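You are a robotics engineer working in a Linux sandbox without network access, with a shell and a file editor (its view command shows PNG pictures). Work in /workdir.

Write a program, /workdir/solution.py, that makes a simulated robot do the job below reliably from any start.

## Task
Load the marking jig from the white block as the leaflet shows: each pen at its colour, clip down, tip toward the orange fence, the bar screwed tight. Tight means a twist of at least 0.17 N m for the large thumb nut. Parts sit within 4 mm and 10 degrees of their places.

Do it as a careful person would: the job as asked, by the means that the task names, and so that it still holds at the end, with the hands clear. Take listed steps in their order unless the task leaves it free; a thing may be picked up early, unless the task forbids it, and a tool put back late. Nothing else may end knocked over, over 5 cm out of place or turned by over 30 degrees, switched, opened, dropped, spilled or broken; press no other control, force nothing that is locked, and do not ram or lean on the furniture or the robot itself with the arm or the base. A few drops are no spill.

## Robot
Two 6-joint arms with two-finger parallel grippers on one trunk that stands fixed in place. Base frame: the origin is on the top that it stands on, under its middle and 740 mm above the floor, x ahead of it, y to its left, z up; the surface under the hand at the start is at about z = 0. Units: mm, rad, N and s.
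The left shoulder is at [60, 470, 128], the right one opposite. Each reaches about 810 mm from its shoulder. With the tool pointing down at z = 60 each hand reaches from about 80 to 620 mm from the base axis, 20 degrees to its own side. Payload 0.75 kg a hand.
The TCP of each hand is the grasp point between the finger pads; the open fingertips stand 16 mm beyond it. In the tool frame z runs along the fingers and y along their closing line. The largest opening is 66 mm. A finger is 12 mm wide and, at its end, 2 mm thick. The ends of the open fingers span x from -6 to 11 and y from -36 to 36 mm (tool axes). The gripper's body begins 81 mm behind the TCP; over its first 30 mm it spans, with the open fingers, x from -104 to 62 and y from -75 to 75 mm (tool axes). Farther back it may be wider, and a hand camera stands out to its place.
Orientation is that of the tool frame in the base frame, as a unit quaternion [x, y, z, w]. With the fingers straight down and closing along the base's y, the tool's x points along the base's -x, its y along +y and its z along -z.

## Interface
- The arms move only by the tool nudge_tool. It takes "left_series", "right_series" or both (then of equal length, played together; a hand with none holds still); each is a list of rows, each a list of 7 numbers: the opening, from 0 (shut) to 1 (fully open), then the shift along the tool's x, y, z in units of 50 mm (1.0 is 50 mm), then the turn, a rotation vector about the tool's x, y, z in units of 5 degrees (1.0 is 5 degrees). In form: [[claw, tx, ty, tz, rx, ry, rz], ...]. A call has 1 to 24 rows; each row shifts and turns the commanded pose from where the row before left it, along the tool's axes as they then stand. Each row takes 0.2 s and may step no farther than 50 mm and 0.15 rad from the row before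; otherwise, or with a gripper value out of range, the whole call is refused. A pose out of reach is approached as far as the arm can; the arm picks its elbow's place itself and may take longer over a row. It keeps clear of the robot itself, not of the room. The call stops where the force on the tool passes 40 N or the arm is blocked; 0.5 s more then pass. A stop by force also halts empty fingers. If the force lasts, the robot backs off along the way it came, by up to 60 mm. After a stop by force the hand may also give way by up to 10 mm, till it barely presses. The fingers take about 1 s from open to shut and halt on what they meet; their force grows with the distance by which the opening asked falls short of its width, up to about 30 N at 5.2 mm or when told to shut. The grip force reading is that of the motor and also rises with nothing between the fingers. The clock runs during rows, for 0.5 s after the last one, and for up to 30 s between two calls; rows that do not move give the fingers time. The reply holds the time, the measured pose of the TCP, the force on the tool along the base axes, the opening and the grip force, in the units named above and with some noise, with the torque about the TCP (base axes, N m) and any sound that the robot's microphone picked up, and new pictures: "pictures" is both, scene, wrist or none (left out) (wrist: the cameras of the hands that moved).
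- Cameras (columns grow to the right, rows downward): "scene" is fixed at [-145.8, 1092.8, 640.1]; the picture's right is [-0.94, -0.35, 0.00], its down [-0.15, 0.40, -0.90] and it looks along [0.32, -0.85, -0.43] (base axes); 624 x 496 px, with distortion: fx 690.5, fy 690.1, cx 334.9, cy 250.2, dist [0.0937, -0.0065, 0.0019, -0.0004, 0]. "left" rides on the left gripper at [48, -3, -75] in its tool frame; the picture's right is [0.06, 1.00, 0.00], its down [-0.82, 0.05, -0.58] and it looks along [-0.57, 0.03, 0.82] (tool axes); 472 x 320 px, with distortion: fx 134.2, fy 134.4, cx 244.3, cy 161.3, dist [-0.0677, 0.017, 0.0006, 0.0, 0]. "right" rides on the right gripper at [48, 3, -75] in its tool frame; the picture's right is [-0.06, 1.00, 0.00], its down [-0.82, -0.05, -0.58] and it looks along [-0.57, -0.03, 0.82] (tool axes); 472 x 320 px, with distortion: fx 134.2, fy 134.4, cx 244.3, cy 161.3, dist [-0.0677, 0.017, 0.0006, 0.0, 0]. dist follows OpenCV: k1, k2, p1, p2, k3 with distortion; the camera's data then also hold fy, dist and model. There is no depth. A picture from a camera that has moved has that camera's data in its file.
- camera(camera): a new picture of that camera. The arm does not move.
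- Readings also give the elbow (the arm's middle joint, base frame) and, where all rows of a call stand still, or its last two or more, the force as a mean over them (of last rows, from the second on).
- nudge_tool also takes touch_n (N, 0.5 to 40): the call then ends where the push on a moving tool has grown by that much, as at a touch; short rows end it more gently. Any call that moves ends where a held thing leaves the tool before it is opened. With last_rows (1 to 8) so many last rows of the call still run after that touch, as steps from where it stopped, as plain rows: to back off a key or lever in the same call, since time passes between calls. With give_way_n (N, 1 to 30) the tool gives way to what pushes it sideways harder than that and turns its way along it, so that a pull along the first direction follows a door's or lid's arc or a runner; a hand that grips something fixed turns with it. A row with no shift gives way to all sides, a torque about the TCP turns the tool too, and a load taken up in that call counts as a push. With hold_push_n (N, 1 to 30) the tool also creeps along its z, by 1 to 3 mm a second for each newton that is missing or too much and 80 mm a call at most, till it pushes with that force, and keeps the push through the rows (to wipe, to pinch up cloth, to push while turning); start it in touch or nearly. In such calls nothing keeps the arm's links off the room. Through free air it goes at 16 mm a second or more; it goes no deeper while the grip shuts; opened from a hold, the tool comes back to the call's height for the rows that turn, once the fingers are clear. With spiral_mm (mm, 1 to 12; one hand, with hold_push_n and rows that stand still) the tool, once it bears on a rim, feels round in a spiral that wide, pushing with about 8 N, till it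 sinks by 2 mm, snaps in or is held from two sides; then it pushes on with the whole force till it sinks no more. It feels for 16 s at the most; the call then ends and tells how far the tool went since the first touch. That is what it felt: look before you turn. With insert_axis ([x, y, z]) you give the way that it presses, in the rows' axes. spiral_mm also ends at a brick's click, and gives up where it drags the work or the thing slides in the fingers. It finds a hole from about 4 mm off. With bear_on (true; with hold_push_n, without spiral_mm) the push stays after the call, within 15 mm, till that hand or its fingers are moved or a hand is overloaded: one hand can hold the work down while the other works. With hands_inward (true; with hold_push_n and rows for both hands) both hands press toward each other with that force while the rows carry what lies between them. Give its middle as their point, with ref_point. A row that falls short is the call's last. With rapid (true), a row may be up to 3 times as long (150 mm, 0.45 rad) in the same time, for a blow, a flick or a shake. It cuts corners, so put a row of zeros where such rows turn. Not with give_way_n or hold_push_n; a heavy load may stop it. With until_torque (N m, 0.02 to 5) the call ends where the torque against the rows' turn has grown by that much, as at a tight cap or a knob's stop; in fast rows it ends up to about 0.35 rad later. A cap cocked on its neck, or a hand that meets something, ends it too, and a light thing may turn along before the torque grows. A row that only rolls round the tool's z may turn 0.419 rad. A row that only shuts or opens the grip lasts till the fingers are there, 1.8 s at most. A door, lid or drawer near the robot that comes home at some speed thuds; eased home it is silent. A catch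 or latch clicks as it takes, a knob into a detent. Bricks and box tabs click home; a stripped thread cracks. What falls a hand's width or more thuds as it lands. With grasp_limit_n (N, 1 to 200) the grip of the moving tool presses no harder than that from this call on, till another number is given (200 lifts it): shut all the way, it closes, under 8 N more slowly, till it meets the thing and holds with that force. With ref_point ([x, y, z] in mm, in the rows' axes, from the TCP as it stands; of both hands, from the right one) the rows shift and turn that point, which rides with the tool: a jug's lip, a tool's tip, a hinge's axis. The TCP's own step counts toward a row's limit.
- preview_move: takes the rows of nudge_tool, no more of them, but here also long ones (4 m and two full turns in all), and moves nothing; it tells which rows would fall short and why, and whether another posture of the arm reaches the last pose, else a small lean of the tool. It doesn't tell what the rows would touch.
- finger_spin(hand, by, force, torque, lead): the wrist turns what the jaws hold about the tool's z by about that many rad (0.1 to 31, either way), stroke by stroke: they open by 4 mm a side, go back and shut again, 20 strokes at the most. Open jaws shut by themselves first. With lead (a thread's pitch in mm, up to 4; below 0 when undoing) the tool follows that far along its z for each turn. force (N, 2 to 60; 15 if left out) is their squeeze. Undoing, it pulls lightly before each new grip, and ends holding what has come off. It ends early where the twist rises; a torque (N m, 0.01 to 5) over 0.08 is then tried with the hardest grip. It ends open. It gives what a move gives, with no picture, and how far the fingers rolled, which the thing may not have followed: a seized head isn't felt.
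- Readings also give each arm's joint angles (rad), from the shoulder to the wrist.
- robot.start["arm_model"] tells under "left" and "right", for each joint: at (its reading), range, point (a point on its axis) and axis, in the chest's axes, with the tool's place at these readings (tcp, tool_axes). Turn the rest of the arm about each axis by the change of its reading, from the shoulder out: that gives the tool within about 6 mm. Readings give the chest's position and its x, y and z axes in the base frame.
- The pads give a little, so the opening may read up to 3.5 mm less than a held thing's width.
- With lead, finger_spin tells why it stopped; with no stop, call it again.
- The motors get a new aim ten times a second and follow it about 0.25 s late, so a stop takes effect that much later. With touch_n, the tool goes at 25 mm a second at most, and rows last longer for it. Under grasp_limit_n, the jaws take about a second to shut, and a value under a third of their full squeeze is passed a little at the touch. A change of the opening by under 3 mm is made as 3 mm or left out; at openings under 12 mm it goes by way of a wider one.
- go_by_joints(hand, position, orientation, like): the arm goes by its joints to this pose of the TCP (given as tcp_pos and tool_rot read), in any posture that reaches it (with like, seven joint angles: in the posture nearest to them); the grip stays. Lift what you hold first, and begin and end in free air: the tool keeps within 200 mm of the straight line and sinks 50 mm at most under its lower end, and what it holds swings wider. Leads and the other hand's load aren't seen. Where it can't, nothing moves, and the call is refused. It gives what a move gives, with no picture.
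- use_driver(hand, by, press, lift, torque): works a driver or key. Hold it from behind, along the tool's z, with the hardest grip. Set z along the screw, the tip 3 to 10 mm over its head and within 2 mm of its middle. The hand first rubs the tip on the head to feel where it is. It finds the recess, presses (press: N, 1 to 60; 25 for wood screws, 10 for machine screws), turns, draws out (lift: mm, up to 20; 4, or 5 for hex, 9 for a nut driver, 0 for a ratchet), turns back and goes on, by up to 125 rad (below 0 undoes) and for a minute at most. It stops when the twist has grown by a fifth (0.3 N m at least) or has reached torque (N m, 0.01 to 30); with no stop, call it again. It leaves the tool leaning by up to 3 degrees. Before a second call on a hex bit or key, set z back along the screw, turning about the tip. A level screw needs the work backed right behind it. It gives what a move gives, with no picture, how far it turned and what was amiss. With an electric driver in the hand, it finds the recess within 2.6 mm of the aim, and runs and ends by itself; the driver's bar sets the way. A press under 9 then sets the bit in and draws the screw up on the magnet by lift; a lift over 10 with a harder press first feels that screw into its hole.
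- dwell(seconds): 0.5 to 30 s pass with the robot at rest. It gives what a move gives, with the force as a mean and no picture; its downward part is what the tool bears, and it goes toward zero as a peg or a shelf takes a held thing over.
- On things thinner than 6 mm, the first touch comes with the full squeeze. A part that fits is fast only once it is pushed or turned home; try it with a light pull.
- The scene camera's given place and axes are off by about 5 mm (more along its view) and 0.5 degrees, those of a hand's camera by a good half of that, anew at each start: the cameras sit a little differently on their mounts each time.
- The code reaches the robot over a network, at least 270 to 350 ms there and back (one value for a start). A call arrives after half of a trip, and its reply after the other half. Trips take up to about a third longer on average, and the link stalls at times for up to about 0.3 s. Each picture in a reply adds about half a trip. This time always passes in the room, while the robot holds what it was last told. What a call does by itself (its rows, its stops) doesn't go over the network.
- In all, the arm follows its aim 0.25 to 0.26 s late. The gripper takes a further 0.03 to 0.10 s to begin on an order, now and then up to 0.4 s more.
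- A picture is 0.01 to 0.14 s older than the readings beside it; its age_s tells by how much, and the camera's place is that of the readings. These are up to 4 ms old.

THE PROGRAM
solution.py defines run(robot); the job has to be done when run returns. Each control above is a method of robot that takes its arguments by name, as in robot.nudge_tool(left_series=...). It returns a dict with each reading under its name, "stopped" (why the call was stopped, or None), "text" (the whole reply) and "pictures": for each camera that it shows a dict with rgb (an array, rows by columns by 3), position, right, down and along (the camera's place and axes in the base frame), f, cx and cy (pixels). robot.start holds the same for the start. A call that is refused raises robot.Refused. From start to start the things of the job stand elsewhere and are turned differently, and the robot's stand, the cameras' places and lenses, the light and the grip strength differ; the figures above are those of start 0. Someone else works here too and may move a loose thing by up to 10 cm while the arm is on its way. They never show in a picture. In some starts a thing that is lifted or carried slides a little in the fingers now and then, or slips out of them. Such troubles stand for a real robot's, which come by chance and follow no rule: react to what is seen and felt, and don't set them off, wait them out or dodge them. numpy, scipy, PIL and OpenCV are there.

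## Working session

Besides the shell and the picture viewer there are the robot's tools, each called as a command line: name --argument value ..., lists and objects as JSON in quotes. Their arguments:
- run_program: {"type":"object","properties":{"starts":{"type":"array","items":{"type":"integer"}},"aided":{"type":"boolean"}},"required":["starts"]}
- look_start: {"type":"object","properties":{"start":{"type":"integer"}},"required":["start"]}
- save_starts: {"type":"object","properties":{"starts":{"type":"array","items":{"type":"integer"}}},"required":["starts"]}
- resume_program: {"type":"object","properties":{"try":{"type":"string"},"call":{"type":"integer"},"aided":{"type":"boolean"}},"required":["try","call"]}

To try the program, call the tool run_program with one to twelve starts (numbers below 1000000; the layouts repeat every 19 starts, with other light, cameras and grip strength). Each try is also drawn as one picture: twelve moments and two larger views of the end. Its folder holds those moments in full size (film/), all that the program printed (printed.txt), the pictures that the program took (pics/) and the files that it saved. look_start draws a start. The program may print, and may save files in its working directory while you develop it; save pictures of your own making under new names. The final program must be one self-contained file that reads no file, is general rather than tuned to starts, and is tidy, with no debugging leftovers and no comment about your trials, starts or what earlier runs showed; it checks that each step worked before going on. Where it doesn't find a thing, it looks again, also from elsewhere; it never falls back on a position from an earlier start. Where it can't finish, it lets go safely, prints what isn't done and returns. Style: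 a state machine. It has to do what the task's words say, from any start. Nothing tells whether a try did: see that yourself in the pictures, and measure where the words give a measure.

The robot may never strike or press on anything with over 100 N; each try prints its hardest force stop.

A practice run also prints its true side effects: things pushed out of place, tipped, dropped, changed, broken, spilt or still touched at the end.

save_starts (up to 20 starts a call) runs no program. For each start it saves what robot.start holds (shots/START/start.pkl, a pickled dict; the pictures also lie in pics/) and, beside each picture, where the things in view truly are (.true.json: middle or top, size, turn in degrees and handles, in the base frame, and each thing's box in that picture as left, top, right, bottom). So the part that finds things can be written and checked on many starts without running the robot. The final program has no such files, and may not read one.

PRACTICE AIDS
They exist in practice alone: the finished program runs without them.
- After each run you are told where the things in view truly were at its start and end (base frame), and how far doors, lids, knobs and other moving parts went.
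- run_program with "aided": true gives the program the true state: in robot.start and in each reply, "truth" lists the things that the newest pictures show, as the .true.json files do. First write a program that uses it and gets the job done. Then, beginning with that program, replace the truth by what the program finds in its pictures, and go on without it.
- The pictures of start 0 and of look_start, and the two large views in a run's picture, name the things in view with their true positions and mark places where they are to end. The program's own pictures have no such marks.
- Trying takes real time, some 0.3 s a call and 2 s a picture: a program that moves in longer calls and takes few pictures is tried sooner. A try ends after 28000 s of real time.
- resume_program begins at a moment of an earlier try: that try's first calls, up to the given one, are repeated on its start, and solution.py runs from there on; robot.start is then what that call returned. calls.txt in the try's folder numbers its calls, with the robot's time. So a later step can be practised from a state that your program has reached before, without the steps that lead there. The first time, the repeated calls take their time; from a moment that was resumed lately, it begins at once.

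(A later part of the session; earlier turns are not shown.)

```bash
cd /workdir && cat src/c_arm.py src/e_grips.py src/dev.py
```

```text
# ----------------------------------------------------------------------------- the arms

SHOULDER = np.array([60.0, 470, 128])
JOINT_POINTS = np.array([[0, 0, 0], [0, 0, 0], [59.55, 0, 300], [59.55, 0, 500], [59.55, 0, 600], [59.55, 0, 705]])
STRETCHED_TCP = np.array([59.55, 0, 799.8])
MOVING_JOINTS = [0, 1, 3, 4, 5, 6]
JOINT_LOW = np.array([-3.03, -1.79, 0.06, -3.03, -1.81, -3.03])
JOINT_HIGH = np.array([3.03, 1.2, 3.08, 3.03, 2.18, 3.03])
FULL_OPENING = 66.0
CAMERA_MOUNTS = {"left": Pose((47.58, -2.75, -74.49), turn((-0.4898, -0.4612, 1.4597))),
                 "right": Pose((47.62, 2.89, -75.85), turn((-0.469, -0.4977, 1.5746)))}
# One finger in the tool frame, y counted from its pad: sharp edges of its outline, and all that it hides.
FINGER_EDGES = [((9.91, 2.65, 11.54), (16.99, 20.87, -26.44), 14), ((1.07, -0.01, 15.98), (6.99, 0.16, 16.45), 3),
                ((-22.83, 6.05, -43.39), (-2.13, 0.27, 12.54), 20), ((25.36, 17.45, -43.83), (25.66, 22.73, -43.68), 4)]
FINGER_OUTLINE = np.array([(-0.9, 0, 15.8), (9, 0.2, 16.6), (18.4, 24.5, -34), (26, 25.4, -43.6), (26, 26, -50),
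                           (22, 27, -57), (20, 28, -69), (0, 28, -85), (-25, 0, -85), (-25.3, 3, -58), (-25.3, 6.7, -50)])


def lattice(corners, gap=12.0):
    """Points about `gap` apart on all lines between these corners."""
    corners = np.asarray(corners, float)
    points = np.vstack([np.linspace(a, b, int(np.linalg.norm(a - b) / gap) + 2)
                        for i, a in enumerate(corners) for b in corners[:i]])
    return points[np.unique((points / (0.6 * gap)).round(), axis=0, return_index=True)[1]]


def block_points(xs, ys, zs):
    return lattice([(x, y, z) for x in xs for y in ys for z in zs], 20)


FINGER_POINTS = np.vstack([lattice([(-1, 0, 16), (9, 0, 16), (9, 2, 16), (-1, 2, 16), (18, 25, -34), (-20, 22, -36)], 7),
                           block_points((-25, 26), (5, 27), (-43, -70))])
HAND_POINTS = np.vstack([block_points((-25, 25), (-75, 75), (-72, -105)), block_points((46, 66), (-12, 12), (-74, -94)),
                         block_points((-108, -50), (-21, 21), (-95, -138)), block_points((-30, 30), (-30, 30), (-110, -225))])
POLE = [post(0, 0, 53, (0, 52), "black"), post(0, 0, 43, (52, 115), "black"),
        Prism([25 * heading(k * np.pi / 4) + Z * 100 for k in range(8)], np.array([-200, 0, 600]), "black")]


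def hand_points(opening):
    finger = FINGER_POINTS + Y * opening / 2
    return np.vstack([finger, finger * (1, -1, 1), HAND_POINTS])


class Chain:
    """Kinematics of one arm in the base frame."""

    def __init__(self, side):
        self.sign = -1 if side == "left" else 1
        self.shoulder = SHOULDER * (1, -self.sign, 1)
        self.axes = np.array([Z * self.sign, Y, Y, Z * self.sign, Y, Z * self.sign])

    def links(self, q):
        """Pose of the tool, and a point on each joint's axis with that axis."""
        link, points, axes = Pose(self.shoulder), [], []
        for axis, point, angle in zip(self.axes, JOINT_POINTS, q):
            points.append(link.outer(point))
            axes.append(link.R @ axis)
            rotation = turn(axis * angle)
            link = link @ Pose(point - rotation @ point, rotation)
        return link @ Pose(STRETCHED_TCP), np.array(points), np.array(axes)

    def tool(self, q):
        return self.links(q)[0]

    def jacobian(self, q):
        tool, points, axes = self.links(q)
        return np.vstack([np.cross(axes, tool.p - points).T, axes.T])

    def joints(self, tool):
        """Joint angles for this pose, with the elbow up and the wrist bent down; None if it is too far."""
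        wrist = tool.outer((0, 0, -199.8)) - self.shoulder
        upper, kink = np.hypot(59.55, 300), np.arctan2(59.55, 300)
        bend = (wrist @ wrist - upper ** 2 - 300 ** 2) / (600 * upper)
        if abs(bend) > 0.995:
            return None
        bend, bearing = np.arccos(bend), np.arctan2(wrist[1], wrist[0])
        lift = (np.arctan2(np.hypot(*wrist[:2]), wrist[2]) - kink
                - np.arctan2(300 * np.sin(bend), upper + 300 * np.cos(bend)))
        forearm = turn(Z * bearing) @ turn(Y * (lift + bend + kink))
        a, b, c = Rotation.from_matrix(forearm.T @ tool.R).as_euler("ZYZ")
        return np.array([self.sign * bearing, lift, bend + kink, self.sign * a, b, self.sign * c])


def joint_gap(a, b):
    """Roughly how far the hand moves between two sets of joint angles."""
    return np.linalg.norm((a - b) * (450, 450, 400, 200, 220, 100))


def find_way(start, goal, clear, lifts):
    """Corners of a clear way in joint space: from either end grows a tree, first straight up, then at random."""
    chance = np.random.default_rng(0)
    low = np.maximum(np.minimum(start, goal) - (0.2, 0.6, 0.6, 0.3, 0.4, 0.1), JOINT_LOW)
    high = np.minimum(np.maximum(start, goal) + (0.2, 0.1, 0.1, 0.3, 0.4, 0.1), JOINT_HIGH)
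    trees = [[start]], [[goal]]
    way = [start, goal] if clear(start, goal) else None
    for k in range(1200):
        if way:
            break
        own, other, seeds = trees[k % 2], trees[1 - k % 2], lifts[k % 2]
        wish = seeds[k // 2] if k // 2 < len(seeds) and seeds[k // 2] is not None else chance.uniform(low, high)
        branch = min(own, key=lambda path: joint_gap(path[-1], wish))
        node = branch[-1] + (wish - branch[-1]) * min(1, 150 / joint_gap(branch[-1], wish))
        if clear(branch[-1], node):
            own.append(branch + [node])
            back = min(other, key=lambda path: joint_gap(path[-1], node))
            if clear(node, back[-1]):
                way = (own[-1] + back[::-1])[::1 - 2 * (k % 2)]
    for _ in range(2 if way and len(way) > 2 else 0):
        rest, way = [way[0]] + [q for a, b in zip(way, way[1:]) for q in ((a + b) / 2, b)], []
        while rest:
            far = next((k for k in range(len(rest) - 1, 0, -1) if clear(way[0], rest[k])), 0) if way else 0
            way, rest = [rest[far]] + way, rest[far + 1:]
    return way


class Arm:
    """An arm that learns from its camera where it truly is, and from its readings how it trails its aim."""

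    STRAY = spread(0.9, 0.25)       # what fixed joint offsets leave unexplained

    def __init__(self, robot, side, station):
        self.robot, self.side, self.station, self.chain = robot, side, station, Chain(side)
        self.note(robot.start)
        self.aim = self.q.copy()
        self.opening = self.width
        self.mount = CAMERA_MOUNTS[side]
        # Shift of the base, offsets of the six joints, and the stray of the tool near the last picture.
        self.error = np.zeros(15)
        self.error_cov = np.diag(np.r_[150, 150, 3, 0.3, [0.05] * 5, [0] * 6] ** 2)
        self.error_cov[9:, 9:] = self.STRAY
        self.seen_at = self.q.copy()
        self.oriented = self.located = False    # whether any picture, and the last one, showed where the station is
        self.friction = np.array([[-0.0025, -0.085, -0.013, -0.003, -0.008, -0.003],
                                  [0.0025, 0.0, 0.005, 0.003, 0.003, 0.003]])
        self.direction = np.zeros(6)
        self.foot_radius = 102                  # how far the hand keeps from the axis of either arm's foot
        self.load, self.held = None, None       # the thing in the fingers, and its pose in the tool frame

    def call(self, control, **arguments):
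        try:
            return getattr(self.robot, control)(**arguments)
        except self.robot.Refused as refusal:
            raise Trouble(f"{control} was refused: {refusal}") from refusal

    def note(self, reply):
        self.q = np.array(reply[self.side + "_joint angles"])[MOVING_JOINTS]
        read = Pose(reply[self.side + "_tcp_pos"], Rotation.from_quat(reply[self.side + "_tool_rot"]).as_matrix())
        jacobian = self.chain.jacobian(self.q)[:3]
        self.q += np.linalg.solve(jacobian.T @ jacobian + 300 ** 2 * np.eye(6),
                                  jacobian.T @ (read.p - self.chain.tool(self.q).p))
        self.width = reply[self.side + "_gripper_width"]
        self.reply = reply

    # ---- where the tool truly is

    def nearness(self, q):
        return np.exp(-np.linalg.norm(q - self.seen_at) / 1.2)

    def pose(self, q=None):
        q = self.q if q is None else q
        return self.chain.tool(q + self.error[3:9]).moved(self.error[:3]).nudged(self.error[9:] * self.nearness(q))

    def solve(self, pose):
        """The joint readings at which the tool truly has this pose; None if there are none."""
        stray = np.zeros(6)
        for _ in range(3):
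            q = self.chain.joints(pose.nudged(-stray).moved(-self.error[:3]))
            if q is None:
                return None
            q = q - self.error[3:9]
            stray = self.error[9:] * self.nearness(q)
        return q if (q > JOINT_LOW).all() and (q < JOINT_HIGH).all() else None

    def picture(self):
        """A new picture, posed in the tool frame, with the fingers masked."""
        camera = Camera(self.call("camera", camera=self.side)["pictures"][self.side]).at(self.mount)
        for side in (1, -1):
            camera.hide((FINGER_OUTLINE + Y * self.width / 2) * (1, side, 1), 3)
        camera.hide([(0, -90, -69), (0, 90, -69), (0, 90, -110), (0, -90, -110)])
        return camera

    def fit_mount(self, camera):
        """Finds where the camera sits on the hand from the outline of the fingers."""
        points, directions = [], []
        for start, end, count in FINGER_EDGES:
            for side in (1, -1):
                points += list((np.linspace(start, end, count) + Y * self.width / 2) * (1, side, 1))
                directions += [np.subtract(start, end) * (side, 1, side)] * count
        points, directions = np.array(points), np.array(directions)
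        self.mount = locate_camera(camera.at(CAMERA_MOUNTS[self.side]),
                                   lambda seen, _: Edges(seen, points, directions, np.ones_like(points)),
                                   spread(2.5, 0.25), 30)[0].pose

    def sensitivity(self):
        """How the camera's pose changes with each part of the error."""
        lever = np.eye(6)
        lever[:3, 3:] = np.cross(np.eye(3), self.pose().R @ self.mount.p).T
        return lever @ np.hstack([np.eye(6)[:, :3], self.chain.jacobian(self.q + self.error[3:9]), np.eye(6)])

    def forget(self):
        """Lets the stray fade by how far the arm has gone since the last picture."""
        fade = np.r_[np.ones(9), np.full(6, 0.95 * self.nearness(self.q))]
        self.error, self.error_cov = self.error * fade, self.error_cov * np.outer(fade, fade)
        self.error_cov[9:, 9:] += (1 - fade[-1] ** 2) * self.STRAY
        self.seen_at = self.q.copy()

    def learn(self, camera, cov):
        """Iterated Kalman update of the error from a located camera."""
        before = self.error.copy()
        for _ in range(4):
            slopes = self.sensitivity()
            gain = self.error_cov @ slopes.T @ np.linalg.inv(slopes @ self.error_cov @ slopes.T + cov)
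            self.error = before + gain @ (camera.pose.minus(self.pose() @ self.mount) + slopes @ (self.error - before))
        self.error_cov = self.error_cov - gain @ slopes @ self.error_cov

    def look(self):
        """Takes a picture, corrects the arm by the station in it, and returns it posed in the station frame."""
        camera = self.picture()
        plain = camera.mask
        for prism in self.carried():
            camera.hide_prism(prism)
        self.forget()
        camera = camera.at(self.pose() @ self.mount)
        if not self.oriented:
            located, match = self.station.find(camera)
        else:
            slopes = self.sensitivity()
            located, match = self.station.locate(camera, 3 * slopes @ self.error_cov @ slopes.T + spread(0.5, 0.15), 16)
        self.located = match.count >= 50 and match.good >= 0.5
        trace(self, camera, located, match)
        if self.located:
            self.oriented = True
            self.learn(located, 2 * match.cov + spread(0.12, 0.03))
        camera = camera.at(self.pose() @ self.mount)
        camera.mask = plain
        return camera

    # ---- moving

    def trail(self, q, direction):
        """How far the aim must lead each joint that moves in this direction."""
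        reach = np.hypot(*(self.chain.tool(q).outer((0, 0, -100)) - self.chain.shoulder)[:2]) / 1000
        scale = np.array([1, reach, 1, 1, 1, 1])
        return np.where(direction > 0, self.friction[1], np.where(direction < 0, self.friction[0], 0)) * scale, scale

    def rows(self, aims):
        """Rows of nudge_tool that lead the aim through these joint angles."""
        rows, last = [], self.chain.tool(self.aim)
        for aim in aims:
            pose = self.chain.tool(aim)
            step = (last.inverse() @ pose).minus(Pose(np.zeros(3)))
            rows.append([min(self.opening / FULL_OPENING, 1), *(step[:3] / 50), *(step[3:] / (5 * DEG))])
            last = pose
        return [[float(value) for value in row] for row in rows]

    def strides(self, a, b):
        """How many rows it takes from one aim to the next."""
        step = self.chain.tool(b).minus(self.chain.tool(a))
        return int(max(np.linalg.norm(step[:3]) / 46, np.linalg.norm(step[3:]) / 0.14)) + 1

    def nudge(self, rows, aim, **options):
        """Runs rows that end at this aim; tells whether they ran to their end. Only a twist may stop them."""
        self.note(self.call("nudge_tool", **{self.side + "_series": rows}, **options))
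        stopped = self.reply["stopped"]
        if "out of reach" in self.reply["text"]:
            stopped = f"the {self.side} hand fell short of its aim"
            self.foot_radius += 6
        self.aim = (self.q if stopped else aim).copy()
        trace_move(self, aim)
        if stopped and not ("until_torque" in options and "torque" in stopped):
            self.wake()
            raise Trouble(stopped)
        return not stopped

    def send(self, aims, **options):
        aims = [q for a, b in zip([self.aim] + aims, aims) for q in np.linspace(a, b, self.strides(a, b) + 1)[1:]]
        for first in range(0, len(aims), 24):
            part = aims[first:first + 24]
            self.nudge(self.rows(part), part[-1], **options)

    def lead(self, path):
        """The aims that take the joints along a path, each leading by the friction that it meets."""
        aims, last, lead = [], self.q, self.aim - self.q
        for q in path:
            moving = np.abs(q - last) > 0.0004
            self.direction = np.where(moving, np.sign(q - last), self.direction)
            lead = np.where(moving, self.trail(q, self.direction)[0], lead)
            aims.append(q + lead)
            last = q
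        return aims

    def paced(self, corners, pace):
        """Joint angles row by row along straight lines in joint space, easing in and out."""
        fine = np.vstack([corners[0]] + [np.linspace(a, b, 9)[1:] for a, b in zip(corners, corners[1:])])
        poses = [self.chain.tool(q) for q in fine]
< truncated lines 298-384 >
...xis=0) > 0.35
            direction = np.where(needed, np.sign(step), self.direction)
            fresh = self.q + step + self.trail(goal, direction)[0]
            pushed = np.where(direction > 0, np.maximum(fresh, self.aim + 0.5 * step), np.minimum(fresh, self.aim + 0.5 * step))
            aim = np.where(needed, pushed, self.aim)
            self.direction = direction
            self.send([aim, aim])
            trace_settle(self, pose, miss)

    def wake(self):
        """Rises a little by go_by_joints, which makes the aim known."""
        self.aim = self.q - (0, 0.04, 0, 0, 0, 0)
        tool = self.chain.tool(self.aim)
        self.note(self.call("go_by_joints", hand=self.side, position=tool.p.tolist(), like=np.insert(self.aim, 2, 0).tolist(),
                            orientation=Rotation.from_matrix(tool.R).as_quat().tolist()))

    def roll(self, angle, stride, **options):
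        """Rolls the tool about its own z; tells whether it got there."""
        count = int(abs(angle) / stride) + 1
        row = [self.opening / FULL_OPENING, 0, 0, 0, 0, 0, float(angle / count / (5 * DEG))]
        for first in range(0, count, 24):
            rows = [row] * min(24, count - first)
            if not self.nudge(rows, self.aim + np.eye(6)[5] * self.chain.sign * angle * len(rows) / count, **options):
                return False
        return True

    def overlook(self, target, distance):
        """Looks at the target from this far, as nearly from above as the arm can; None if it cannot."""
        away = unit((target - self.error[:3] - self.chain.shoulder) * (1, 1, 0))
        obstacles, points = self.obstacles(), self.outline()
        for tilt in np.arange(0, 37, 12) * DEG:
            for front in (-X, Y, -Y):
                axes = Pose.from_axes(target, front, away * np.sin(tilt) - Z * np.cos(tilt))
                pose = axes @ Pose(-self.mount.p - Z * distance)
                if self.ease(pose) > 0.08 and obstacles.clearance(pose.outer(points)).min() > 15:
                    self.swing(pose)
                    return self.look()
        return None

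    # ---- holding

    def shut(self, width, force=200):
        """Shuts the fingers on a thing that should be this wide."""
        self.opening = 0
        self.send([self.aim] * 2, grasp_limit_n=force)
        if abs(self.width - width) > 3.5:
            raise Trouble(f"the {self.side} fingers shut to {self.width} mm instead of {width}")

    def open(self, opening):
        self.opening = opening
        self.send([self.aim] * 2)

    def take(self, thing, held):
        self.station.things.remove(thing)
        self.load, self.held, thing.seat = thing, held, None

    def leave(self, opening, pose, seat=None):
        """Lets go of the load, which then has this pose."""
        self.open(opening)
        thing, self.load = self.load, None
        thing.pose, thing.seat = pose, seat
        self.station.things.append(thing)


# ----------------------------------------------------------------------------- ways to hold things

DOWN = Pose.from_axes((0, 0, 0), -X, -Z).R
PAD = np.array([3.5, 0, 10])        # the point between the fingertips that holds the bar
PEN_OPENING, NUT_DEPTH = 26.0, 11.5


def rotation(axis, angle):
    return Pose((0, 0, 0), turn(axis * angle))


def over(place, z, front, point=1.5 * X):
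    """Pose of the tool pointing down at this height, with its x at this heading and this point of it over the place."""
    return Pose.from_axes(place + Z * z, heading(front), -Z) @ Pose(-point * (1, 1, 0))


def pen_grip(roll):
    """Pose in the tool frame of a pen that is held from the side, with its clip away from the hand."""
    pen = Pose.from_axes(PAD, Z, np.array([np.cos(30 * DEG), 0, np.sin(30 * DEG)]))
    return pen @ Pose(6 * Z) @ rotation(Z, roll)


def bar_grip(way, shift, slant, lean):
    """Pose of the tool in the bar's frame: shifted and slanted along the bar, and leaning across it."""
    axes = Pose.from_axes((0, 0, 0), way * Y, way * Y * np.sin(slant) - Z * np.cos(slant))
    return Pose((0, shift, 3.5)) @ rotation(Y, lean) @ axes @ Pose(-PAD)


def roomy(obstacles, opening, pose, room=0.3):
    return obstacles.clearance(pose.outer(hand_points(opening))).min() > room


def slot_roll(arm, slot):
    """How far the hand has to lean about a pen to reach this slot with it."""
    for roll in np.array([0, 5, 10, 15, 20]) * DEG:
        place = lying(slot) @ pen_grip(roll).inverse()
        if arm.ease(place, place.moved(Z * 50)) > 0.08:
            break
    return roll


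def plan_pen(arm, pen, slot):
    """The grip that gets this pen from its hole into the slot, and the heading that its clip needs for it."""
    obstacles, hole, roll = arm.obstacles(but=pen), pen.seat[1], slot_roll(arm, slot)
    options = []
    for offset in np.array([0, -10, 10, -20, 20, -30]) * DEG:
        way = (90 if hole < 5 else 270) * DEG + offset
        grasp = standing(hole, way) @ pen_grip(0).inverse()
        poses = [grasp, grasp.moved(Z * 55), grasp @ Pose(-35 * Z)]
        if all(roomy(obstacles, PEN_OPENING, pose, 2) for pose in poses):
            options.append((min(arm.ease(*poses), 0.12), -abs(offset), way))
    if not options or max(options)[0] < 0.02:
        raise Trouble(f"no grip for the pen in hole {hole}")
    return pen_grip(roll), max(options)[2] - roll


def plan_bar(arms, bar):
    """The arm, the grip and the opening that get the bar onto the studs, and its pose there."""
    seat = Pose(BAR_SEAT) @ rotation(Z, 0 if bar.pose.R[1, 1] > 0 else np.pi)
    options = []
    for arm in arms:
        obstacles, away = arm.obstacles(but=bar), arm.chain.sign * seat.R[1, 1]
        for shift, slant, lean, opening in itertools.product((0, -12, 12, -24, 24, -36, 36), (30, 20, 10, 40),
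                                                             (0, -7, 7, -14, 14, -21, 21), (36, 30)):
            cost = abs(shift) / 8 + abs(slant - 30) / 10 + abs(lean) / 7 + (36 - opening) / 6
            options.append((cost, arm, obstacles, (away, shift, slant * DEG, lean * DEG), opening))
    for _, arm, obstacles, style, opening in sorted(options, key=lambda option: option[0]):
        grasp, place = bar.pose @ bar_grip(*style), seat @ bar_grip(*style[:3], 0)
        if (arm.ease(grasp, grasp.moved(Z * 70), place, place.moved(Z * 50)) > 0.08
                and roomy(obstacles, opening, grasp) and roomy(obstacles, opening + 4, grasp.moved(Z * 8))):
            return arm, style, opening, seat
    raise Trouble("no grip for the bar")


def plan_nut(own, other, nut):
    """The arm, pose and opening that take the nut, and whether that grip is straight enough to screw it on."""
    axis, options = nut.pose.R[:, 2], []
    fronts = [heading(a) for a in np.arange(0, 360, 15) * DEG] if abs(axis[2]) > 0.7 else [axis, -axis]
    styles = [(own, True, 0, NUT_DEPTH)] if axis[2] > 0.9 else []
    styles += itertools.product((own, other), [False], range(-45, 46, 15), (NUT_DEPTH, 14))
    for (arm, straight, tilt, depth), front in itertools.product(styles, fronts):
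        axes = Pose.from_axes(nut.pose.p, front, -Z) @ rotation(Y, tilt * DEG)
        pose = axes @ Pose((0 if straight else -3, 0, -depth))
        ease = arm.ease(pose, pose @ Pose(-40 * Z))
        cost = np.arccos(np.clip(-axis @ axes.R[:, 2], -1, 1)) / (15 * DEG) + depth / 3 + 0.2 * front[0] - 10 * straight
        if ease > 0.06:
            options += [(cost - 2 * min(ease, 0.4) - opening / 10, arm, pose, opening, straight) for opening in (44, 36, 32)]
    obstacles = {arm: arm.obstacles(but=nut) for arm in (own, other)}
    for _, arm, pose, opening, straight in sorted(options, key=lambda option: option[0]):
        if roomy(obstacles[arm], opening, pose) and roomy(obstacles[arm], opening + 5, pose.moved(Z * 3)):
            return arm, pose, opening, straight
    raise Trouble(f"no grip for the nut at {nut.pose.p.round()}")


def plan_handover(giver, taker):
    """Where the giver sets its nut down so that the taker can take it: the tool's pose, and the nut's afterwards."""
    obstacles, corners = giver.obstacles(), np.vstack([prism.corners for prism in giver.carried()])
    spots = [np.array([x, y, 0.0]) for x in (135, 160) for y in range(-200, 201, 20)]
    spots = [spot for spot in spots if obstacles.clearance(spot + 34 * np.array([X, -X, Y, -Y, 0 * X]) + 8 * Z).min() > 6]
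    options, here = [], giver.pose().p
    for spot, angle, tilt in itertools.product(spots, np.arange(0, 360, 30) * DEG, range(-50, 51, 10)):
        axes = Pose.from_axes(spot, heading(angle), -Z) @ rotation(Y, tilt * DEG)
        lean = np.arccos(np.clip((axes @ giver.held).R[2, 2], -1, 1)) / DEG
        cost = min(lean, 60 + abs(lean - 90))
        if lean < 22 or abs(lean - 90) < 22:
            pose = axes @ Pose(-giver.held.p)
            pose = pose.moved(Z * (0.5 - pose.outer(corners)[:, 2].min()))
            options.append((cost + 0.1 * abs(tilt) + 0.02 * np.linalg.norm(spot - here), spot, pose, lean < 22))
    reach = {tuple(spot): taker.ease(Pose(spot + 19 * Z, DOWN), Pose(spot + 60 * Z, DOWN)) for spot in spots}
    options = [(cost - 40 * min(giver.ease(pose), reach[tuple(spot)], 0.4), spot, pose, stands)
               for cost, spot, pose, stands in options]
    for _, spot, pose, stands in sorted(options, key=lambda option: option[0]):
        if min(giver.ease(pose, pose.moved(Z * 40)), reach[tuple(spot)]) > 0.06 and roomy(obstacles, 40, pose, 0):
            return pose, upright(spot) if stands else Pose(spot + 12.5 * Z, (pose @ giver.held).R)
    raise Trouble("no place to set the nut down")


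def plan_stray(arm, pen):
    """The grip and the opening with which this arm can take a pen that lies anywhere."""
    obstacles, level = arm.obstacles(but=pen), Pose.from_axes(pen.pose.p, -Z, pen.pose.R[:, 2])
    options = itertools.product((0, 15, -15, 30, -30), (0, -12, 12, -24), (0, 2.5, 4.5), (PEN_OPENING, 20, 17))
    for roll, shift, rise, opening in sorted(options, key=lambda o: abs(o[0]) / 15 + abs(o[1]) / 10 + o[2] / 3 - o[3] / 6):
        grip = pen_grip(0) @ Pose((rise, 0, shift))
        grasp = level @ rotation(Z, roll * DEG) @ grip.inverse()
        if arm.ease(grasp, grasp.moved(Z * 40)) > 0.05 and roomy(obstacles, opening, grasp, 0):
            return grasp, grip, opening
    raise Trouble(f"no grip for the {pen.colour} pen at {pen.pose.p.round()}")


def plan_return(arm):
    """A free hole for the held pen, and the heading at which the arm can stand it there."""
    obstacles = arm.obstacles()
    for hole in reversed(arm.station.free_holes()):
        for way in (270 if hole >= 5 else 70) * DEG + np.array([0, -10, 10]) * DEG:
            pose = standing(hole, way) @ arm.held.inverse()
            poses = [pose, pose.moved(Z * 55), pose @ Pose(-35 * Z)]
            if arm.ease(*poses) > 0.02 and all(roomy(obstacles, PEN_OPENING, pose, 2) for pose in poses):
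                return hole, way
    raise Trouble("no hole within reach")


import pickle, time
np.set_printoptions(precision=2, suppress=True, linewidth=200)
import builtins, os
say = builtins.print
def print(*a, **k):
    if os.path.exists("/workdir/build.sh") and os.getcwd().startswith("/workdir") and "runs" not in os.getcwd() and __name__ == "lib":
        return say(*a, **k)
    with open("log.txt", "a") as f: say(*a, file=f, **k)
COUNT = [0]
def overlay(camera, match=None, k=3):
    im = np.clip(camera.rgb * (0.75 + 0.25 * camera.mask[..., None]), 0, 255).astype(np.uint8)
    im = cv2.resize(im, None, fx=k, fy=k, interpolation=cv2.INTER_CUBIC)
    if match is not None and hasattr(match, "edges"):
        for p, ok in zip(match.edges.pixels, match.fits):
            cv2.circle(im, tuple((((p + .5) * k - .5) * 16).round().astype(int)), 16, (0, 255, 0) if ok else (255, 0, 255), -1, cv2.LINE_AA, 4)
    return im[..., ::-1]
def slim(camera):
    c = copy.copy(camera); c.rgb = camera.rgb.astype(np.uint8); c.mask = camera.mask.astype(np.uint8)
    d = dict(c.__dict__); d["pose"] = (c.pose.p, c.pose.R); return d
OFFSET = np.zeros(3)
def truths(arm):
    return [dict(t, centre=np.array(t["centre"]) - OFFSET) for t in getattr(arm, "last_truth", None) or []]
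def trace(arm, camera, located, match):
    COUNT[0] += 1
    tool = (located.pose @ arm.mount.inverse()).minus(camera.pose @ arm.mount.inverse())
    note = ""
    if arm.load and truths(arm):
        c = arm.pose().outer(arm.held.p)
        t = min(truths(arm), key=lambda t: np.linalg.norm(t["centre"] - c))
        note = f"HELD {t['name'][-3:]} {arm.pose().R.T @ (t['centre'] - c)} tilt {t['tilt']} yaw {t['yaw']}"
    print(f"look {COUNT[0]} {arm.side} t={arm.reply['t']:.0f} n={match.count} good={match.good:.2f} tool {tool[:3].round(1)} {(tool[3:]/DEG).round(1)}", note)
    c = copy.copy(located); c.mask = arm.last_mask
    pickle.dump(dict(cam=slim(c), side=arm.side, q=arm.q, width=arm.width, mount=(arm.mount.p, arm.mount.R), truth=truths(arm), error=arm.error, tool_before=(arm.pose().p, arm.pose().R),
                     strip=arm.station.strip, things=[(t.kind, t.pose.p, t.pose.R, t.colour, t.seat) for t in arm.station.things if t.pose],
                     held=arm.load and (arm.load.kind, arm.held.p, arm.held.R, arm.load.colour)), open(f"look{COUNT[0]:03d}.pkl", "wb"))
def trace_settle(arm, pose, miss):
    m = pose.minus(arm.pose())
    print("      settle", miss[:3].round(1), "->", m[:3].round(1), (m[3:] / DEG).round(1))
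def trace_move(arm, aim):
    r = arm.reply
    with open("moves.pkl", "ab") as f: pickle.dump(dict(side=arm.side, aim=aim, q=arm.q.copy(), dir=arm.direction.copy(), t=r["t"], F=r[arm.side + "_ft_force"], T=r[arm.side + "_torque"], stopped=r["stopped"], load=bool(arm.load), w=arm.width, text=r["text"][-200:]), f)
    if r["stopped"]: print("      STOP", r["t"], r["stopped"])
    if "heard" in r["text"] or "sound" in r["text"]: print("      SOUND", r["t"], r["text"][-160:])
def trace_state(job, state):
    if all(a.oriented for a in job.arms.values()) and not job.station.strip:
        OFFSET[:2] = (-sum(a.error[:2] for a in job.arms.values()) / 100).round() * 50
    if state.__name__ not in ("decide", "choose_pen"):
        print("==", state.__name__, "t", max(a.reply["t"] for a in job.arms.values()), "calls", CALLS[0], "cpu", round(time.process_time()), job.plan[0] if isinstance(job.plan, tuple) else "")
CALLS = [0]
_call, _picture = Arm.call, Arm.picture
def call(self, control, **k):
    CALLS[0] += 1
    r = _call(self, control, **k)
    if control == "camera": self.last_truth = r.get("truth")
    return r
def picture(self):
    c = _picture(self); self.last_mask = c.mask; return c
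Arm.call, Arm.picture = call, picture
_run = run
def run(robot):
    import traceback
    try: _run(robot)
    except Exception: print(traceback.format_exc()); say(traceback.format_exc()[-600:])
    lines = [l for l in open("log.txt") if not l.startswith((" ", "look", "=="))]
    say("".join(l[:150].rstrip() + "\n" for l in lines[:6] + lines[6:][-2:]))
```

```bash
cd /workdir && sed -n 285,390p src/c_arm.py
```

```text
        aims, last, lead = [], self.q, self.aim - self.q
        for q in path:
            moving = np.abs(q - last) > 0.0004
            self.direction = np.where(moving, np.sign(q - last), self.direction)
            lead = np.where(moving, self.trail(q, self.direction)[0], lead)
            aims.append(q + lead)
            last = q
        return aims

    def paced(self, corners, pace):
        """Joint angles row by row along straight lines in joint space, easing in and out."""
        fine = np.vstack([corners[0]] + [np.linspace(a, b, 9)[1:] for a, b in zip(corners, corners[1:])])
        poses = [self.chain.tool(q) for q in fine]
        steps = np.array([b.minus(a) for a, b in zip(poses, poses[1:])])
        cost = np.max([np.linalg.norm(steps[:, :3], axis=1) / pace, np.abs(np.diff(fine, axis=0)).max(1) / 0.15,
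                       np.linalg.norm(steps[:, 3:], axis=1) / 0.125], axis=0)
        cost = np.r_[0, np.cumsum(cost + 1e-9)]
        count = int(np.ceil(cost[-1])) + 2
        speed = np.minimum(np.minimum(np.arange(count) + 1, np.arange(count, 0, -1)), 2.5)
        marks = np.cumsum(speed) / speed.sum() * cost[-1]
        return np.array([np.interp(marks, cost, joint) for joint in fine.T]).T

    def reach(self, pose):
        q = self.solve(pose)
        if q is None:
            raise Trouble(f"the {self.side} hand cannot reach {pose.p.round()}")
        return q

    def travel(self, corners, pace=30):
        """Goes through these joint angles and learns the friction from where it comes to rest."""
        path = self.paced([self.q] + list(corners), pace)
        aims = self.lead(path)
        self.send(aims + aims[-1:])
        scale = self.trail(self.q, self.direction)[1]
        telling = (path[-1] - path[max(len(path) - 6, 0)]) * self.direction > 0.012
        for j in np.flatnonzero(telling & (np.abs(self.q - path[-1]) < 0.03)):
            row = int(self.direction[j] > 0)
            self.friction[row, j] += 0.15 * ((self.aim[j] - self.q[j]) / scale[j] - self.friction[row, j])

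    def carried(self):
        return self.load.prisms(self.held) if self.load else []

    def outline(self):
        """Points on the hand and its load in the tool frame."""
        return np.vstack([hand_points(max(self.opening, self.width))] + [lattice(p.corners, 8) for p in self.carried()])

    def obstacles(self, but=None):
        """All that the hand must keep off; a pen that is missing may stand in any free hole."""
        body = POLE + [post(SHOULDER[0], y, self.foot_radius - slimmer, (0, top), "black")
                       for y in (SHOULDER[1], -SHOULDER[1]) for slimmer, top in ((0, 110), (40, 170))]
        prisms = self.station.obstacles(but) + [prism.placed(Pose(self.error[:3])) for prism in body]
        if len(self.station.all("pen")) + bool(self.load and self.load.kind == "pen") < len(HOLES):
            prisms += [prism.placed(standing(hole, 0)) for hole in self.station.free_holes() for prism in SHAPES["pen"]]
        return Solids(prisms)

    def ease(self, *poses):
        """How far the joints stay from their limits and from awkward postures at these poses."""
        qs = [self.solve(pose) for pose in poses]
        if any(q is None for q in qs):
            return -1.0
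        qs = np.array(qs)
        return min((qs - JOINT_LOW).min(), (JOINT_HIGH - qs).min(), qs[:, 2].min() - 0.5, qs[:, 4].min() - 0.3)

    def swing(self, pose, pace=40):
        """Goes to this pose by the joints, on a way that keeps the hand and its load clear."""
        goal, obstacles, points = self.reach(pose), self.obstacles(), self.outline()
        ends = [self.pose().outer(points), pose.outer(points)]
        spare = [np.minimum(obstacles.clearance(end), 4) - 1 for end in ends]

        def clear(a, b):
            for q in np.linspace(a, b, int(joint_gap(a, b) / 14) + 2)[::-1]:
                there = self.pose(q).outer(points)
                needed = np.min([room + 0.15 * np.linalg.norm(there - end, axis=1) for room, end in zip(spare, ends)], 0)
                if (obstacles.clearance(there) < np.minimum(needed, 22)).any():
                    return False
            return True

        lifts = [[self.solve(end.moved(Z * rise)) for rise in (20, 45, 80, 120)] for end in (self.pose(), pose)]
        way = find_way(self.q, goal, clear, lifts)
        if way is None:
            raise Trouble(f"the {self.side} hand finds no clear way to {pose.p.round()}")
        self.travel(way[1:], pace)

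    def slide(self, pose, pace=15):
        """Goes to this pose in a straight line."""
        start = self.pose()
        step = pose.minus(start)
        count = int(np.linalg.norm(step * (1, 1, 1, 150, 150, 150)) / 25) + 1
        self.travel([self.reach(start.nudged(step * (k + 1) / count)) for k in range(count)], pace)

    def settle(self, pose, within=(1.0, 1.0, 1.5), degrees=(1.2, 1.2, 1.2), tries=6):
        """Nudges the tool until it is this near to the pose, along and about the station's axes."""
        goal, weights = self.reach(pose), 1 / np.r_[within, np.multiply(degrees, DEG)]
        for _ in range(tries):
            miss = pose.minus(self.pose())
            if (np.abs(miss * weights) < 1).all():
                break
            slopes = self.chain.jacobian(self.q) * weights[:, None]
            step = np.linalg.solve(slopes.T @ slopes + np.eye(6) / 0.03 ** 2, slopes.T @ (miss * weights))
            needed = np.linalg.norm(slopes * step, axis=0) > 0.35
            direction = np.where(needed, np.sign(step), self.direction)
            fresh = self.q + step + self.trail(goal, direction)[0]
            pushed = np.where(direction > 0, np.maximum(fresh, self.aim + 0.5 * step), np.minimum(fresh, self.aim + 0.5 * step))
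            aim = np.where(needed, pushed, self.aim)
            self.direction = direction
            self.send([aim, aim])
```

```bash
cd /workdir && cat src/d_sight.py
```

```text
# ----------------------------------------------------------------------------- seeing the loose things

class Plan:
    """A picture laid flat on a level plane, as balanced colours in cells that run along x and y."""

    def __init__(self, camera, z, xs, ys, cell):
        self.cell = cell
        self.points = np.stack(np.meshgrid(np.arange(*xs, cell), np.arange(*ys, cell), [z], indexing="ij"), -1)[:, :, 0]
        colours, self.visible = camera.read(camera.project(self.points))
        self.colours = np.maximum(colours / balanced(camera), 0.01).astype(np.float32)

    def mean(self, values, inner, outer):
        """Mean of the values in a ring about each cell."""
        steps = np.arange(-int(outer / self.cell), int(outer / self.cell) + 1) * self.cell
        radii = np.hypot(steps[:, None], steps)
        ring = ((radii >= inner) & (radii <= outer)).astype(np.float32)
        return cv2.filter2D(values.astype(np.float32), -1, ring / ring.sum())

    def roundness(self, values, radius):
        """For each cell, the share of a circle about it across which the values rise outwards."""
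        slopes = np.array(np.gradient(cv2.GaussianBlur(values, None, 0.4 / self.cell), self.cell))
        slopes /= np.hypot(np.linalg.norm(slopes, axis=0), 0.03)
        steps = np.arange(-int(radius / self.cell) - 3, int(radius / self.cell) + 4) * self.cell
        outward = np.array(np.meshgrid(steps, steps, indexing="ij")) / radius
        ring = np.abs(np.linalg.norm(outward, axis=0) - 1) * radius < 0.4
        return sum(cv2.filter2D(slope, -1, part * ring / ring.sum()) for slope, part in zip(slopes, outward))

    def stripe(self, values, length, width):
        """Score and pose (y along it) of the stripe of this size that stands out most from what lies around it."""
        size = int(np.hypot(*values.shape))
        middle, best = np.array(values.shape) / 2, (-np.inf, None)
        signed = ((values - 0.3) * self.visible).astype(np.float32)
        for yaw in np.arange(-90, 90, 2) * DEG:
            axes = turn(Z * yaw)[:2, :2]
            warp = np.c_[axes, middle - axes @ (size / 2, size / 2)][::-1][:, [1, 0, 2]]
            turned = cv2.warpAffine(signed, warp, (size, size), flags=cv2.INTER_LINEAR | cv2.WARP_INVERSE_MAP)
            inside, around = (cv2.blur(turned, (int(length / self.cell + more) | 1, int(width / self.cell + more) | 1))
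                              for more in (0, 8))
            score = 1.7 * inside - around
            cell = np.array(np.unravel_index(score.argmax(), score.shape))
            if score.max() > best[0]:
                offset = (middle + axes @ (cell - size / 2)) * self.cell
                best = score.max(), Pose(self.points[0, 0] + np.r_[offset, 0], turn(Z * yaw))
        return best

    def sketch(self, eye, prisms):
        """The colours that these prisms should give, painted from the lowest to the highest."""
        colours = np.ones_like(self.colours)
        for prism in sorted(prisms, key=lambda prism: prism.corners[:, 2].max()):
            flat = eye + (prism.corners - eye) * (eye - self.points[0, 0])[2] / np.maximum(eye[2] - prism.corners[:, 2:], 10)
            cells = ((flat - self.points[0, 0])[:, 1::-1] / self.cell).round().astype(np.int32)
            cv2.fillConvexPoly(colours, cv2.convexHull(cells), np.divide(PAINT[prism.paint], PAINT["table"]).tolist())
        return colours


def colour_name(colour, dark):
    """Name of a balanced colour; one without a tint is black below this brightness."""
    r, g, b = colour / colour.max()
    strengths = dict(red=r - max(g, b), green=g - max(r, b), blue=b - max(r, g))
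    name = max(strengths, key=strengths.get)
    return name if strengths[name] > 0.13 else "black" if colour.mean() < dark else "grey"


def plain_colour(camera, solids, points, dark):
    """Name of the colour at those points that are in plain view; None if they are few."""
    colours, visible = camera.read(camera.project(points))
    sight = points - camera.pose.p
    clear = (visible > 0) & (solids.cast(camera.pose.p, unit(sight))[0] > np.linalg.norm(sight, axis=1) - 4)
    return colour_name(np.median(colours[clear], 0) / balanced(camera), dark) if clear.sum() >= 10 else None


def strip_colour(camera, solids, slot):
    points = np.array([(STRIP_X + dx, SLOT_Y[slot] + dy, PLATE_TOP) for dx in (-3, 0, 3) for dy in (-5, -2, 2, 5)])
    return plain_colour(camera, solids, points, 0.6)


def barrel_colour(camera, solids, hole):
    front = unit((camera.pose.p - HOLES[hole]) * (1, 1, 0))
    points = np.array([HOLES[hole] + Z * z + 5.4 * front + side * np.cross(Z, front)
                       for z in range(56, 126, 3) for side in (-2, 0, 2)])
    return plain_colour(camera, solids, points, 0.34)


def pen_top(camera, hole):
    """Middle of a standing pen's top, seen from right above, and for each degree about it how much a clip
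    darkens the block there; None if there is no pen."""
    x, y, _ = HOLES[hole]
    plan = Plan(camera, PEN_SHOULDER_Z, (x - 18, x + 18), (y - 18, y + 18), 0.25)
    score = plan.roundness(plan.colours.mean(-1), PEN_RADIUS) * (np.linalg.norm(plan.points[..., :2] - (x, y), axis=-1) < 9)
    if score.max() < 0.6:
        return None
    middle = plan.points[np.unravel_index(score.argmax(), score.shape)]
    ring = np.array([[middle + radius * heading(angle * DEG) for angle in range(360)] for radius in np.arange(7.2, 9.1, 0.3)])
    profile = gaussian_filter1d(camera.read(camera.project(ring))[0].mean((0, 2)), 4, mode="wrap")
    return middle, np.minimum(np.roll(profile, 22), np.roll(profile, -22)) / profile - 1


def rough_nuts(camera):
    """Places of the brass-coloured spots of a nut's size, the clearest first."""
    plan = Plan(camera, 12, (-60, 505), (-420, 420), 2.0)
    r, g, b = np.moveaxis(plan.colours, -1, 0)
    hue = (g - b) / np.maximum(r - b, 0.01)
    brass = (r - b > 0.3 * r) & (r > 0.25) & (hue > 0.58) & (hue < 1.2) & (plan.visible > 0)
    below = camera.pose.p + (plan.points - camera.pose.p) * camera.pose.p[2] / (camera.pose.p[2] - 12)
    on_tape = brass & (np.abs(below[..., 1] - np.mean(TAPE_Y)) < 12)
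    if on_tape.any():
        brass &= ~on_tape | (hue < max(np.median(hue[on_tape]), 0.8) - 0.05)
    score, places = plan.mean(brass, 0, 12), []
    while score.max() > 0.55:
        place = plan.points[np.unravel_index(score.argmax(), score.shape)]
        distances = np.linalg.norm(plan.points - place, axis=-1)
        places.append(plan.points[brass & (distances < 17)].mean(0))
        score[distances < 24] = 0
    return places


def nut_plan(camera, top):
    """The level plane about a nut's top, how yellow it is in each cell, and the cells near its middle."""
    plan = Plan(camera, top[2], (top[0] - 27, top[0] + 27), (top[1] - 27, top[1] + 27), 0.3)
    r, _, b = np.moveaxis(plan.colours, -1, 0)
    return plan, np.clip(((r - b) / r - 0.08) / 0.3, 0, 1), np.linalg.norm(plan.points - top, axis=-1) < 10


def nut_hole(camera, top):
    """Middle of the hole in a nut whose top is near this point and at its height; None if it does not show."""
    plan, yellow, near = nut_plan(camera, top)
    chroma = plan.colours[..., 0] - plan.colours[..., 2]
    sure = near & (plan.mean(yellow, 5, 10) > 0.7) & (plan.roundness(chroma, 3.1) > 0.55)
    depth = sure * (1 - plan.mean(chroma, 0, 3.1) / np.maximum(plan.mean(chroma, 4, 6), 0.05))
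    return plan.points[depth > 0.9 * depth.max()].mean(0) if depth.max() > 0.15 else None


def nut_is_flipped(camera, hole):
    """Whether a slanted view shows the narrow collar about this hole, rather than the wide head."""
    plan, yellow, _ = nut_plan(camera, hole)
    rim = hole + 10.9 * unit((hole - camera.pose.p) * (1, 1, 0))
    print("   rim", yellow[np.linalg.norm(plan.points - rim, axis=-1) < 0.8].mean().round(2))
    return yellow[np.linalg.norm(plan.points - rim, axis=-1) < 0.8].mean() < 0.6


def nut_on_stud(camera, stud):
    """Height of the middle of the nut on this stud, from where a slanted view shows its hole; None if there is none."""
    hole = nut_hole(camera, stud + Z * (NUT_HALF + (NUT_STARTED_Z + NUT_HOME_Z) / 2))
    if hole is None:
        return None
    sight = (hole - camera.pose.p) / np.linalg.norm((hole - camera.pose.p)[:2])
    top = hole + sight * ((stud - hole)[:2] @ sight[:2])
    return top[2] - NUT_HALF if np.linalg.norm((top - stud)[:2]) < 1.8 else None


def nut_from_above(camera, place, solids):
    """Pose of the nut near this place: upright if its hole shows, else on its side by the step of its outline."""
    floor = np.median(solids.heights(place + 5 * np.array([0 * X, X, -X, Y, -Y])))
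    top = camera.pose.p + (place - camera.pose.p) * (floor + 15 - camera.pose.p[2]) / (place - camera.pose.p)[2]
    hole = nut_hole(camera, top)
    if hole is not None:
        return Pose(hole - Z * NUT_HALF)
    plan, yellow, near = nut_plan(camera, top)
    offsets, best = plan.points[35:-34, 35:-34] - top, (0.15, None)
    for angle in np.arange(0, 360, 4) * DEG:
        along, across = offsets @ heading(angle), np.abs(offsets @ heading(angle + np.pi / 2))
        shape = ((np.abs(along) < 7.5) & (across < np.where(along > -3.5, 12.5, 8.3))).astype(np.float32)
        score = near * cv2.filter2D(yellow - 0.6, -1, shape / shape.sum())
        if score.max() > best[0]:
            middle = plan.points[np.unravel_index(score.argmax(), score.shape)] - Z * 2.5
            best = score.max(), Pose.from_axes(middle, Z, heading(angle))
    return best[1]


def rough_bar(camera, z):
    """Pose of the long dark stripe at about this height; None if there is none."""
    plan = Plan(camera, z, (130, 560), (-440, 330), 3.0)
    score, pose = plan.stripe(np.clip((0.52 - plan.colours.max(-1)) / 0.15, 0, 1), 320, 20)
    return pose if score > 0.55 else None


def at_rest(pose, solids, length, radius):
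    """The pose of a rod (y along it) with the height and slope at which it lies on what is under it."""
    steps = np.linspace(-length / 2, length / 2, 80)
    heights = np.max([solids.heights(pose.outer(steps[:, None] * Y + side * X)) for side in (-4, 0, 4)], 0)
    slope = min(np.linspace(-0.5, 0.5, 201), key=lambda slope: (heights - slope * steps).max() + abs(slope))
    across = np.cross(pose.R[:, 1], Z)
    middle = np.r_[pose.p[:2], (heights - slope * steps).max() + radius]
    return Pose.from_axes(middle, across, np.cross(across, np.cross(Z, across) + Z * slope))


def locate_bar(camera, pose, others, lengthways=4.0):
    """Corrects the pose of the bar where it lies; None if it is not there."""
    solids = Solids(others)
    for share, reach in ((1, 16), (0.4, 8)):
        pose = at_rest(pose, solids, 316, BAR_HALF)
        prior = own_spread(pose, (4 * share, lengthways * share, 0.5), (0.2, 0.2, 1.5 * share))
        pose, match = locate_thing(camera, BAR, pose, others, prior, reach)
    print("   bar", pose.p, match.count, round(match.good, 2))
    return at_rest(pose, solids, 316, BAR_HALF) if match.count > 30 and match.good > 0.55 else None


def own_spread(pose, shift, angle):
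    """Covariance of a pose from deviations along and about its own axes."""
    axes = np.kron(np.eye(2), pose.R)
    return axes @ spread(shift, angle) @ axes.T


def facing(camera, pose):
    """The pen's pose rolled so that its x axis points away from the camera."""
    return Pose.from_axes(pose.p, pose.p - camera.pose.p, pose.R[:, 2])


def pen_edges(camera, pose, colour):
    """The outline of a pen, the ends of its barrel and the dots on its back."""
    rows = []       # point, direction, and 1 or -1 where it gets brighter towards the tip or the button
    for (z0, r0), (z1, r1), count in (((-54, 5.9), (8, 5.9), 16), ((8, 5.7), (49, 5.7), 12),
                                      ((53, 4.9), (68, 1.8), 10), ((-68, 2.7), (-62, 2.7), 3)):
        rows += [(0, side * r, z, 0, side * (r1 - r0), z1 - z0, 0) for side in (1, -1)
                 for z, r in np.linspace((z0, r0), (z1, r1), count)]
    ends = 4 if colour == "grey" else 16
    for z, radius, width, count, sign in ((50.5, 5.7, 0.7, ends, 1), (-55.7, 5.9, 0.7, ends, -1),
                                          (70.3, 0.5, 1, 4, 0), (-70, 2.7, 0.5, 4, 0)):
        rows += [(-radius * np.cos(a), radius * np.sin(a), z, np.sin(a), np.cos(a), 0, sign) for a in np.linspace(-width, width, count)]
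    rows += [(-5.9, 0, z - 2 * sign, 0, 1, 0, sign) for z in 11.1 + 10.3 * np.arange(4) for sign in (1, -1)]
    rows, pose = np.array(rows), facing(camera, pose)
    edges = Edges(camera, pose.outer(rows[:, :3]), rows[:, 3:6] @ pose.R.T)
    forward = ((camera.project(edges.points + pose.R[:, 2]) - edges.pixels) * edges.across).sum(1)
    edges.contrast = (np.sign(forward) * rows[:, 6])[:, None] * np.ones(3)
    return edges.subset(camera.read(edges.pixels)[1] > 0)


def locate_pen(camera, pose, colour, across, along, pitch):
    """Corrects a pen's place and direction, searching first sideways and then lengthways."""
    def fit(start, shift, angle, reach):
        def view(step, _):
            return pen_edges(camera, start.nudged(step), colour), start.nudged(step).p

        match = Match(view, own_spread(facing(camera, start), shift, angle), reach)
        return start.nudged(match.step), match

    depth, fits = 0.3 * along, []
    for side in (pose, fit(pose, (0.1, across, 0.1), (across, 0.1, 0.01), 12)[0]):
        for start in (side, fit(side, (depth, 0.2, along), (0.2, pitch, 0.01), 24)[0]):
            fits.append(fit(start, (depth, across, along), (across, pitch, 0.01), 0))
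    return max(fits, key=lambda fit: fit[1].good - 0.02 * np.linalg.norm(fit[0].p - pose.p) / along)


def pen_in_slot(camera, slot, colour):
    """Pose of the pen at this slot (None if none shows), and whether it lies deep in it."""
    pose, match = locate_pen(camera, lying(slot), colour, 1.5, 3, 1)
    miss = pose.minus(lying(slot))
    print("   seat", slot, miss / [1, 1, 1, DEG, DEG, DEG], round(match.good, 2), colour, lying_colour(camera, pose))
    if match.good < 0.55:
        return None, False
    return pose, (np.abs(miss) < (3.4, 1.6, 2.8, 1, 2.2 * DEG, 1.4 * DEG)).all()


def rough_pens(camera, prisms, middle, span):
    """Poses (y along them) of the stripes of a pen's size that the known prisms do not explain, the clearest first."""
    plan = Plan(camera, 20, (middle[0] - span, min(middle[0] + span, 520)), (middle[1] - span, middle[1] + span), 1.5)
    sketch, near = plan.sketch(camera.pose.p, prisms), np.ones((5, 5))
    low, high = cv2.erode(sketch, near), cv2.dilate(sketch, near)
    odd = np.maximum(0.45 * low - plan.colours, plan.colours - 1.25 * high).max(-1) / 0.1
    tinted = (np.ptp(plan.colours, axis=-1) - np.ptp(sketch, axis=-1)) / plan.colours.max(-1)
    tinted *= cv2.dilate(np.ptp(sketch, axis=-1), near) < 0.25
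    shade = plan.colours.mean(-1)
    ribbed = np.ptp([cv2.erode(shade, near), cv2.dilate(shade, near)], axis=0) / cv2.dilate(shade, near)
    ribbed *= cv2.dilate((high - low).max(-1), near) < 0.05
    values, poses = np.clip(np.max([odd, (tinted - 0.2) / 0.2, (ribbed - 0.12) / 0.2], 0), 0, 1), []
    while len(poses) < 3:
        score, pose = plan.stripe(values, 120, 11)
        print("   stripe", round(score, 2), pose.p, round(np.arctan2(*pose.R[1::-1, 1]) / DEG))
        if score < 0.15:
            break
        poses.append(pose)
        values[(np.abs(pose.inner(plan.points)[..., :2]) < (12, 75)).all(-1)] = 0
    return poses


def find_pen(camera, stripe, colour, solids):
    """Pose of the pen that lies about along this stripe, whichever way it points; None if there is none."""
    fits = []
    for way in (Y, -Y):
        pose = at_rest(stripe, solids, 116, PEN_RADIUS) @ Pose.from_axes((0, 0, 0), -Z, way)
        for across, along, pitch in ((4, 12, 4), (1.5, 4, 2)):
            pose, match = locate_pen(camera, pose, colour, across, along, pitch)
        fits.append((match.good * (match.count > 60), pose))
    good, pose = max(fits, key=lambda fit: fit[0])
    print("   pen", colour, [round(g, 2) for g, _ in fits], pose.p, pose.R[:, 2], lying_colour(camera, pose))
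    return pose if good > 0.6 else None


def lying_colour(camera, pose):
    points = facing(camera, pose).outer([(-5.5, side, z) for z in range(-48, 5, 4) for side in (-3.5, -2, 2, 3.5)])
    colours, visible = camera.read(camera.project(points))
    return colour_name(np.median(colours[visible > 0], 0) / balanced(camera), 0.34) if visible.sum() >= 10 else None


def locate_easel(camera, others):
    """Pose of the leaflet's easel, by the outline of the bright sheet; None if that is not clear."""
    camera = copy.copy(camera)
    for prism in others + [box((300, 478), (-140, 140), (15, 16), "white"), box((300, 456), (205, 305), (47, 48), "white")]:
        camera.hide_prism(prism, 2)
    corners = np.array([(0, -210, 1), (0, 210, 1), (193, 210, 265), (193, -210, 265), (0, -210, 1)])
    points = np.vstack([np.linspace(a, b, 42)[1:-1] for a, b in zip(corners, corners[1:])])
    directions = np.repeat(np.diff(corners, axis=0), 40, 0)

    def fit(start):
        def view(step, _):
            pose = start.nudged(step)
            edges = Edges(camera, pose.outer(points), directions @ pose.R.T)
            inward = camera.project(pose.outer(0.99 * points + 0.01 * points.mean(0))) - edges.pixels
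            edges.contrast = np.sign((inward * edges.across).sum(1))[:, None] * np.array([1, 0.8, -0.3])
            return edges.subset(camera.read(edges.pixels)[1] > 0), pose.p

        match = Match(view, spread((14, 30, 1), (0.3, 0.5, 3)), 30)
        return start.nudged(match.step), match

    pose, match = max((fit(Pose((505, y, 0))) for y in (-20, 20, 60, 100, 140)), key=lambda found: found[1].good)
    return pose if match.good > 0.55 and match.count > 50 else None
```

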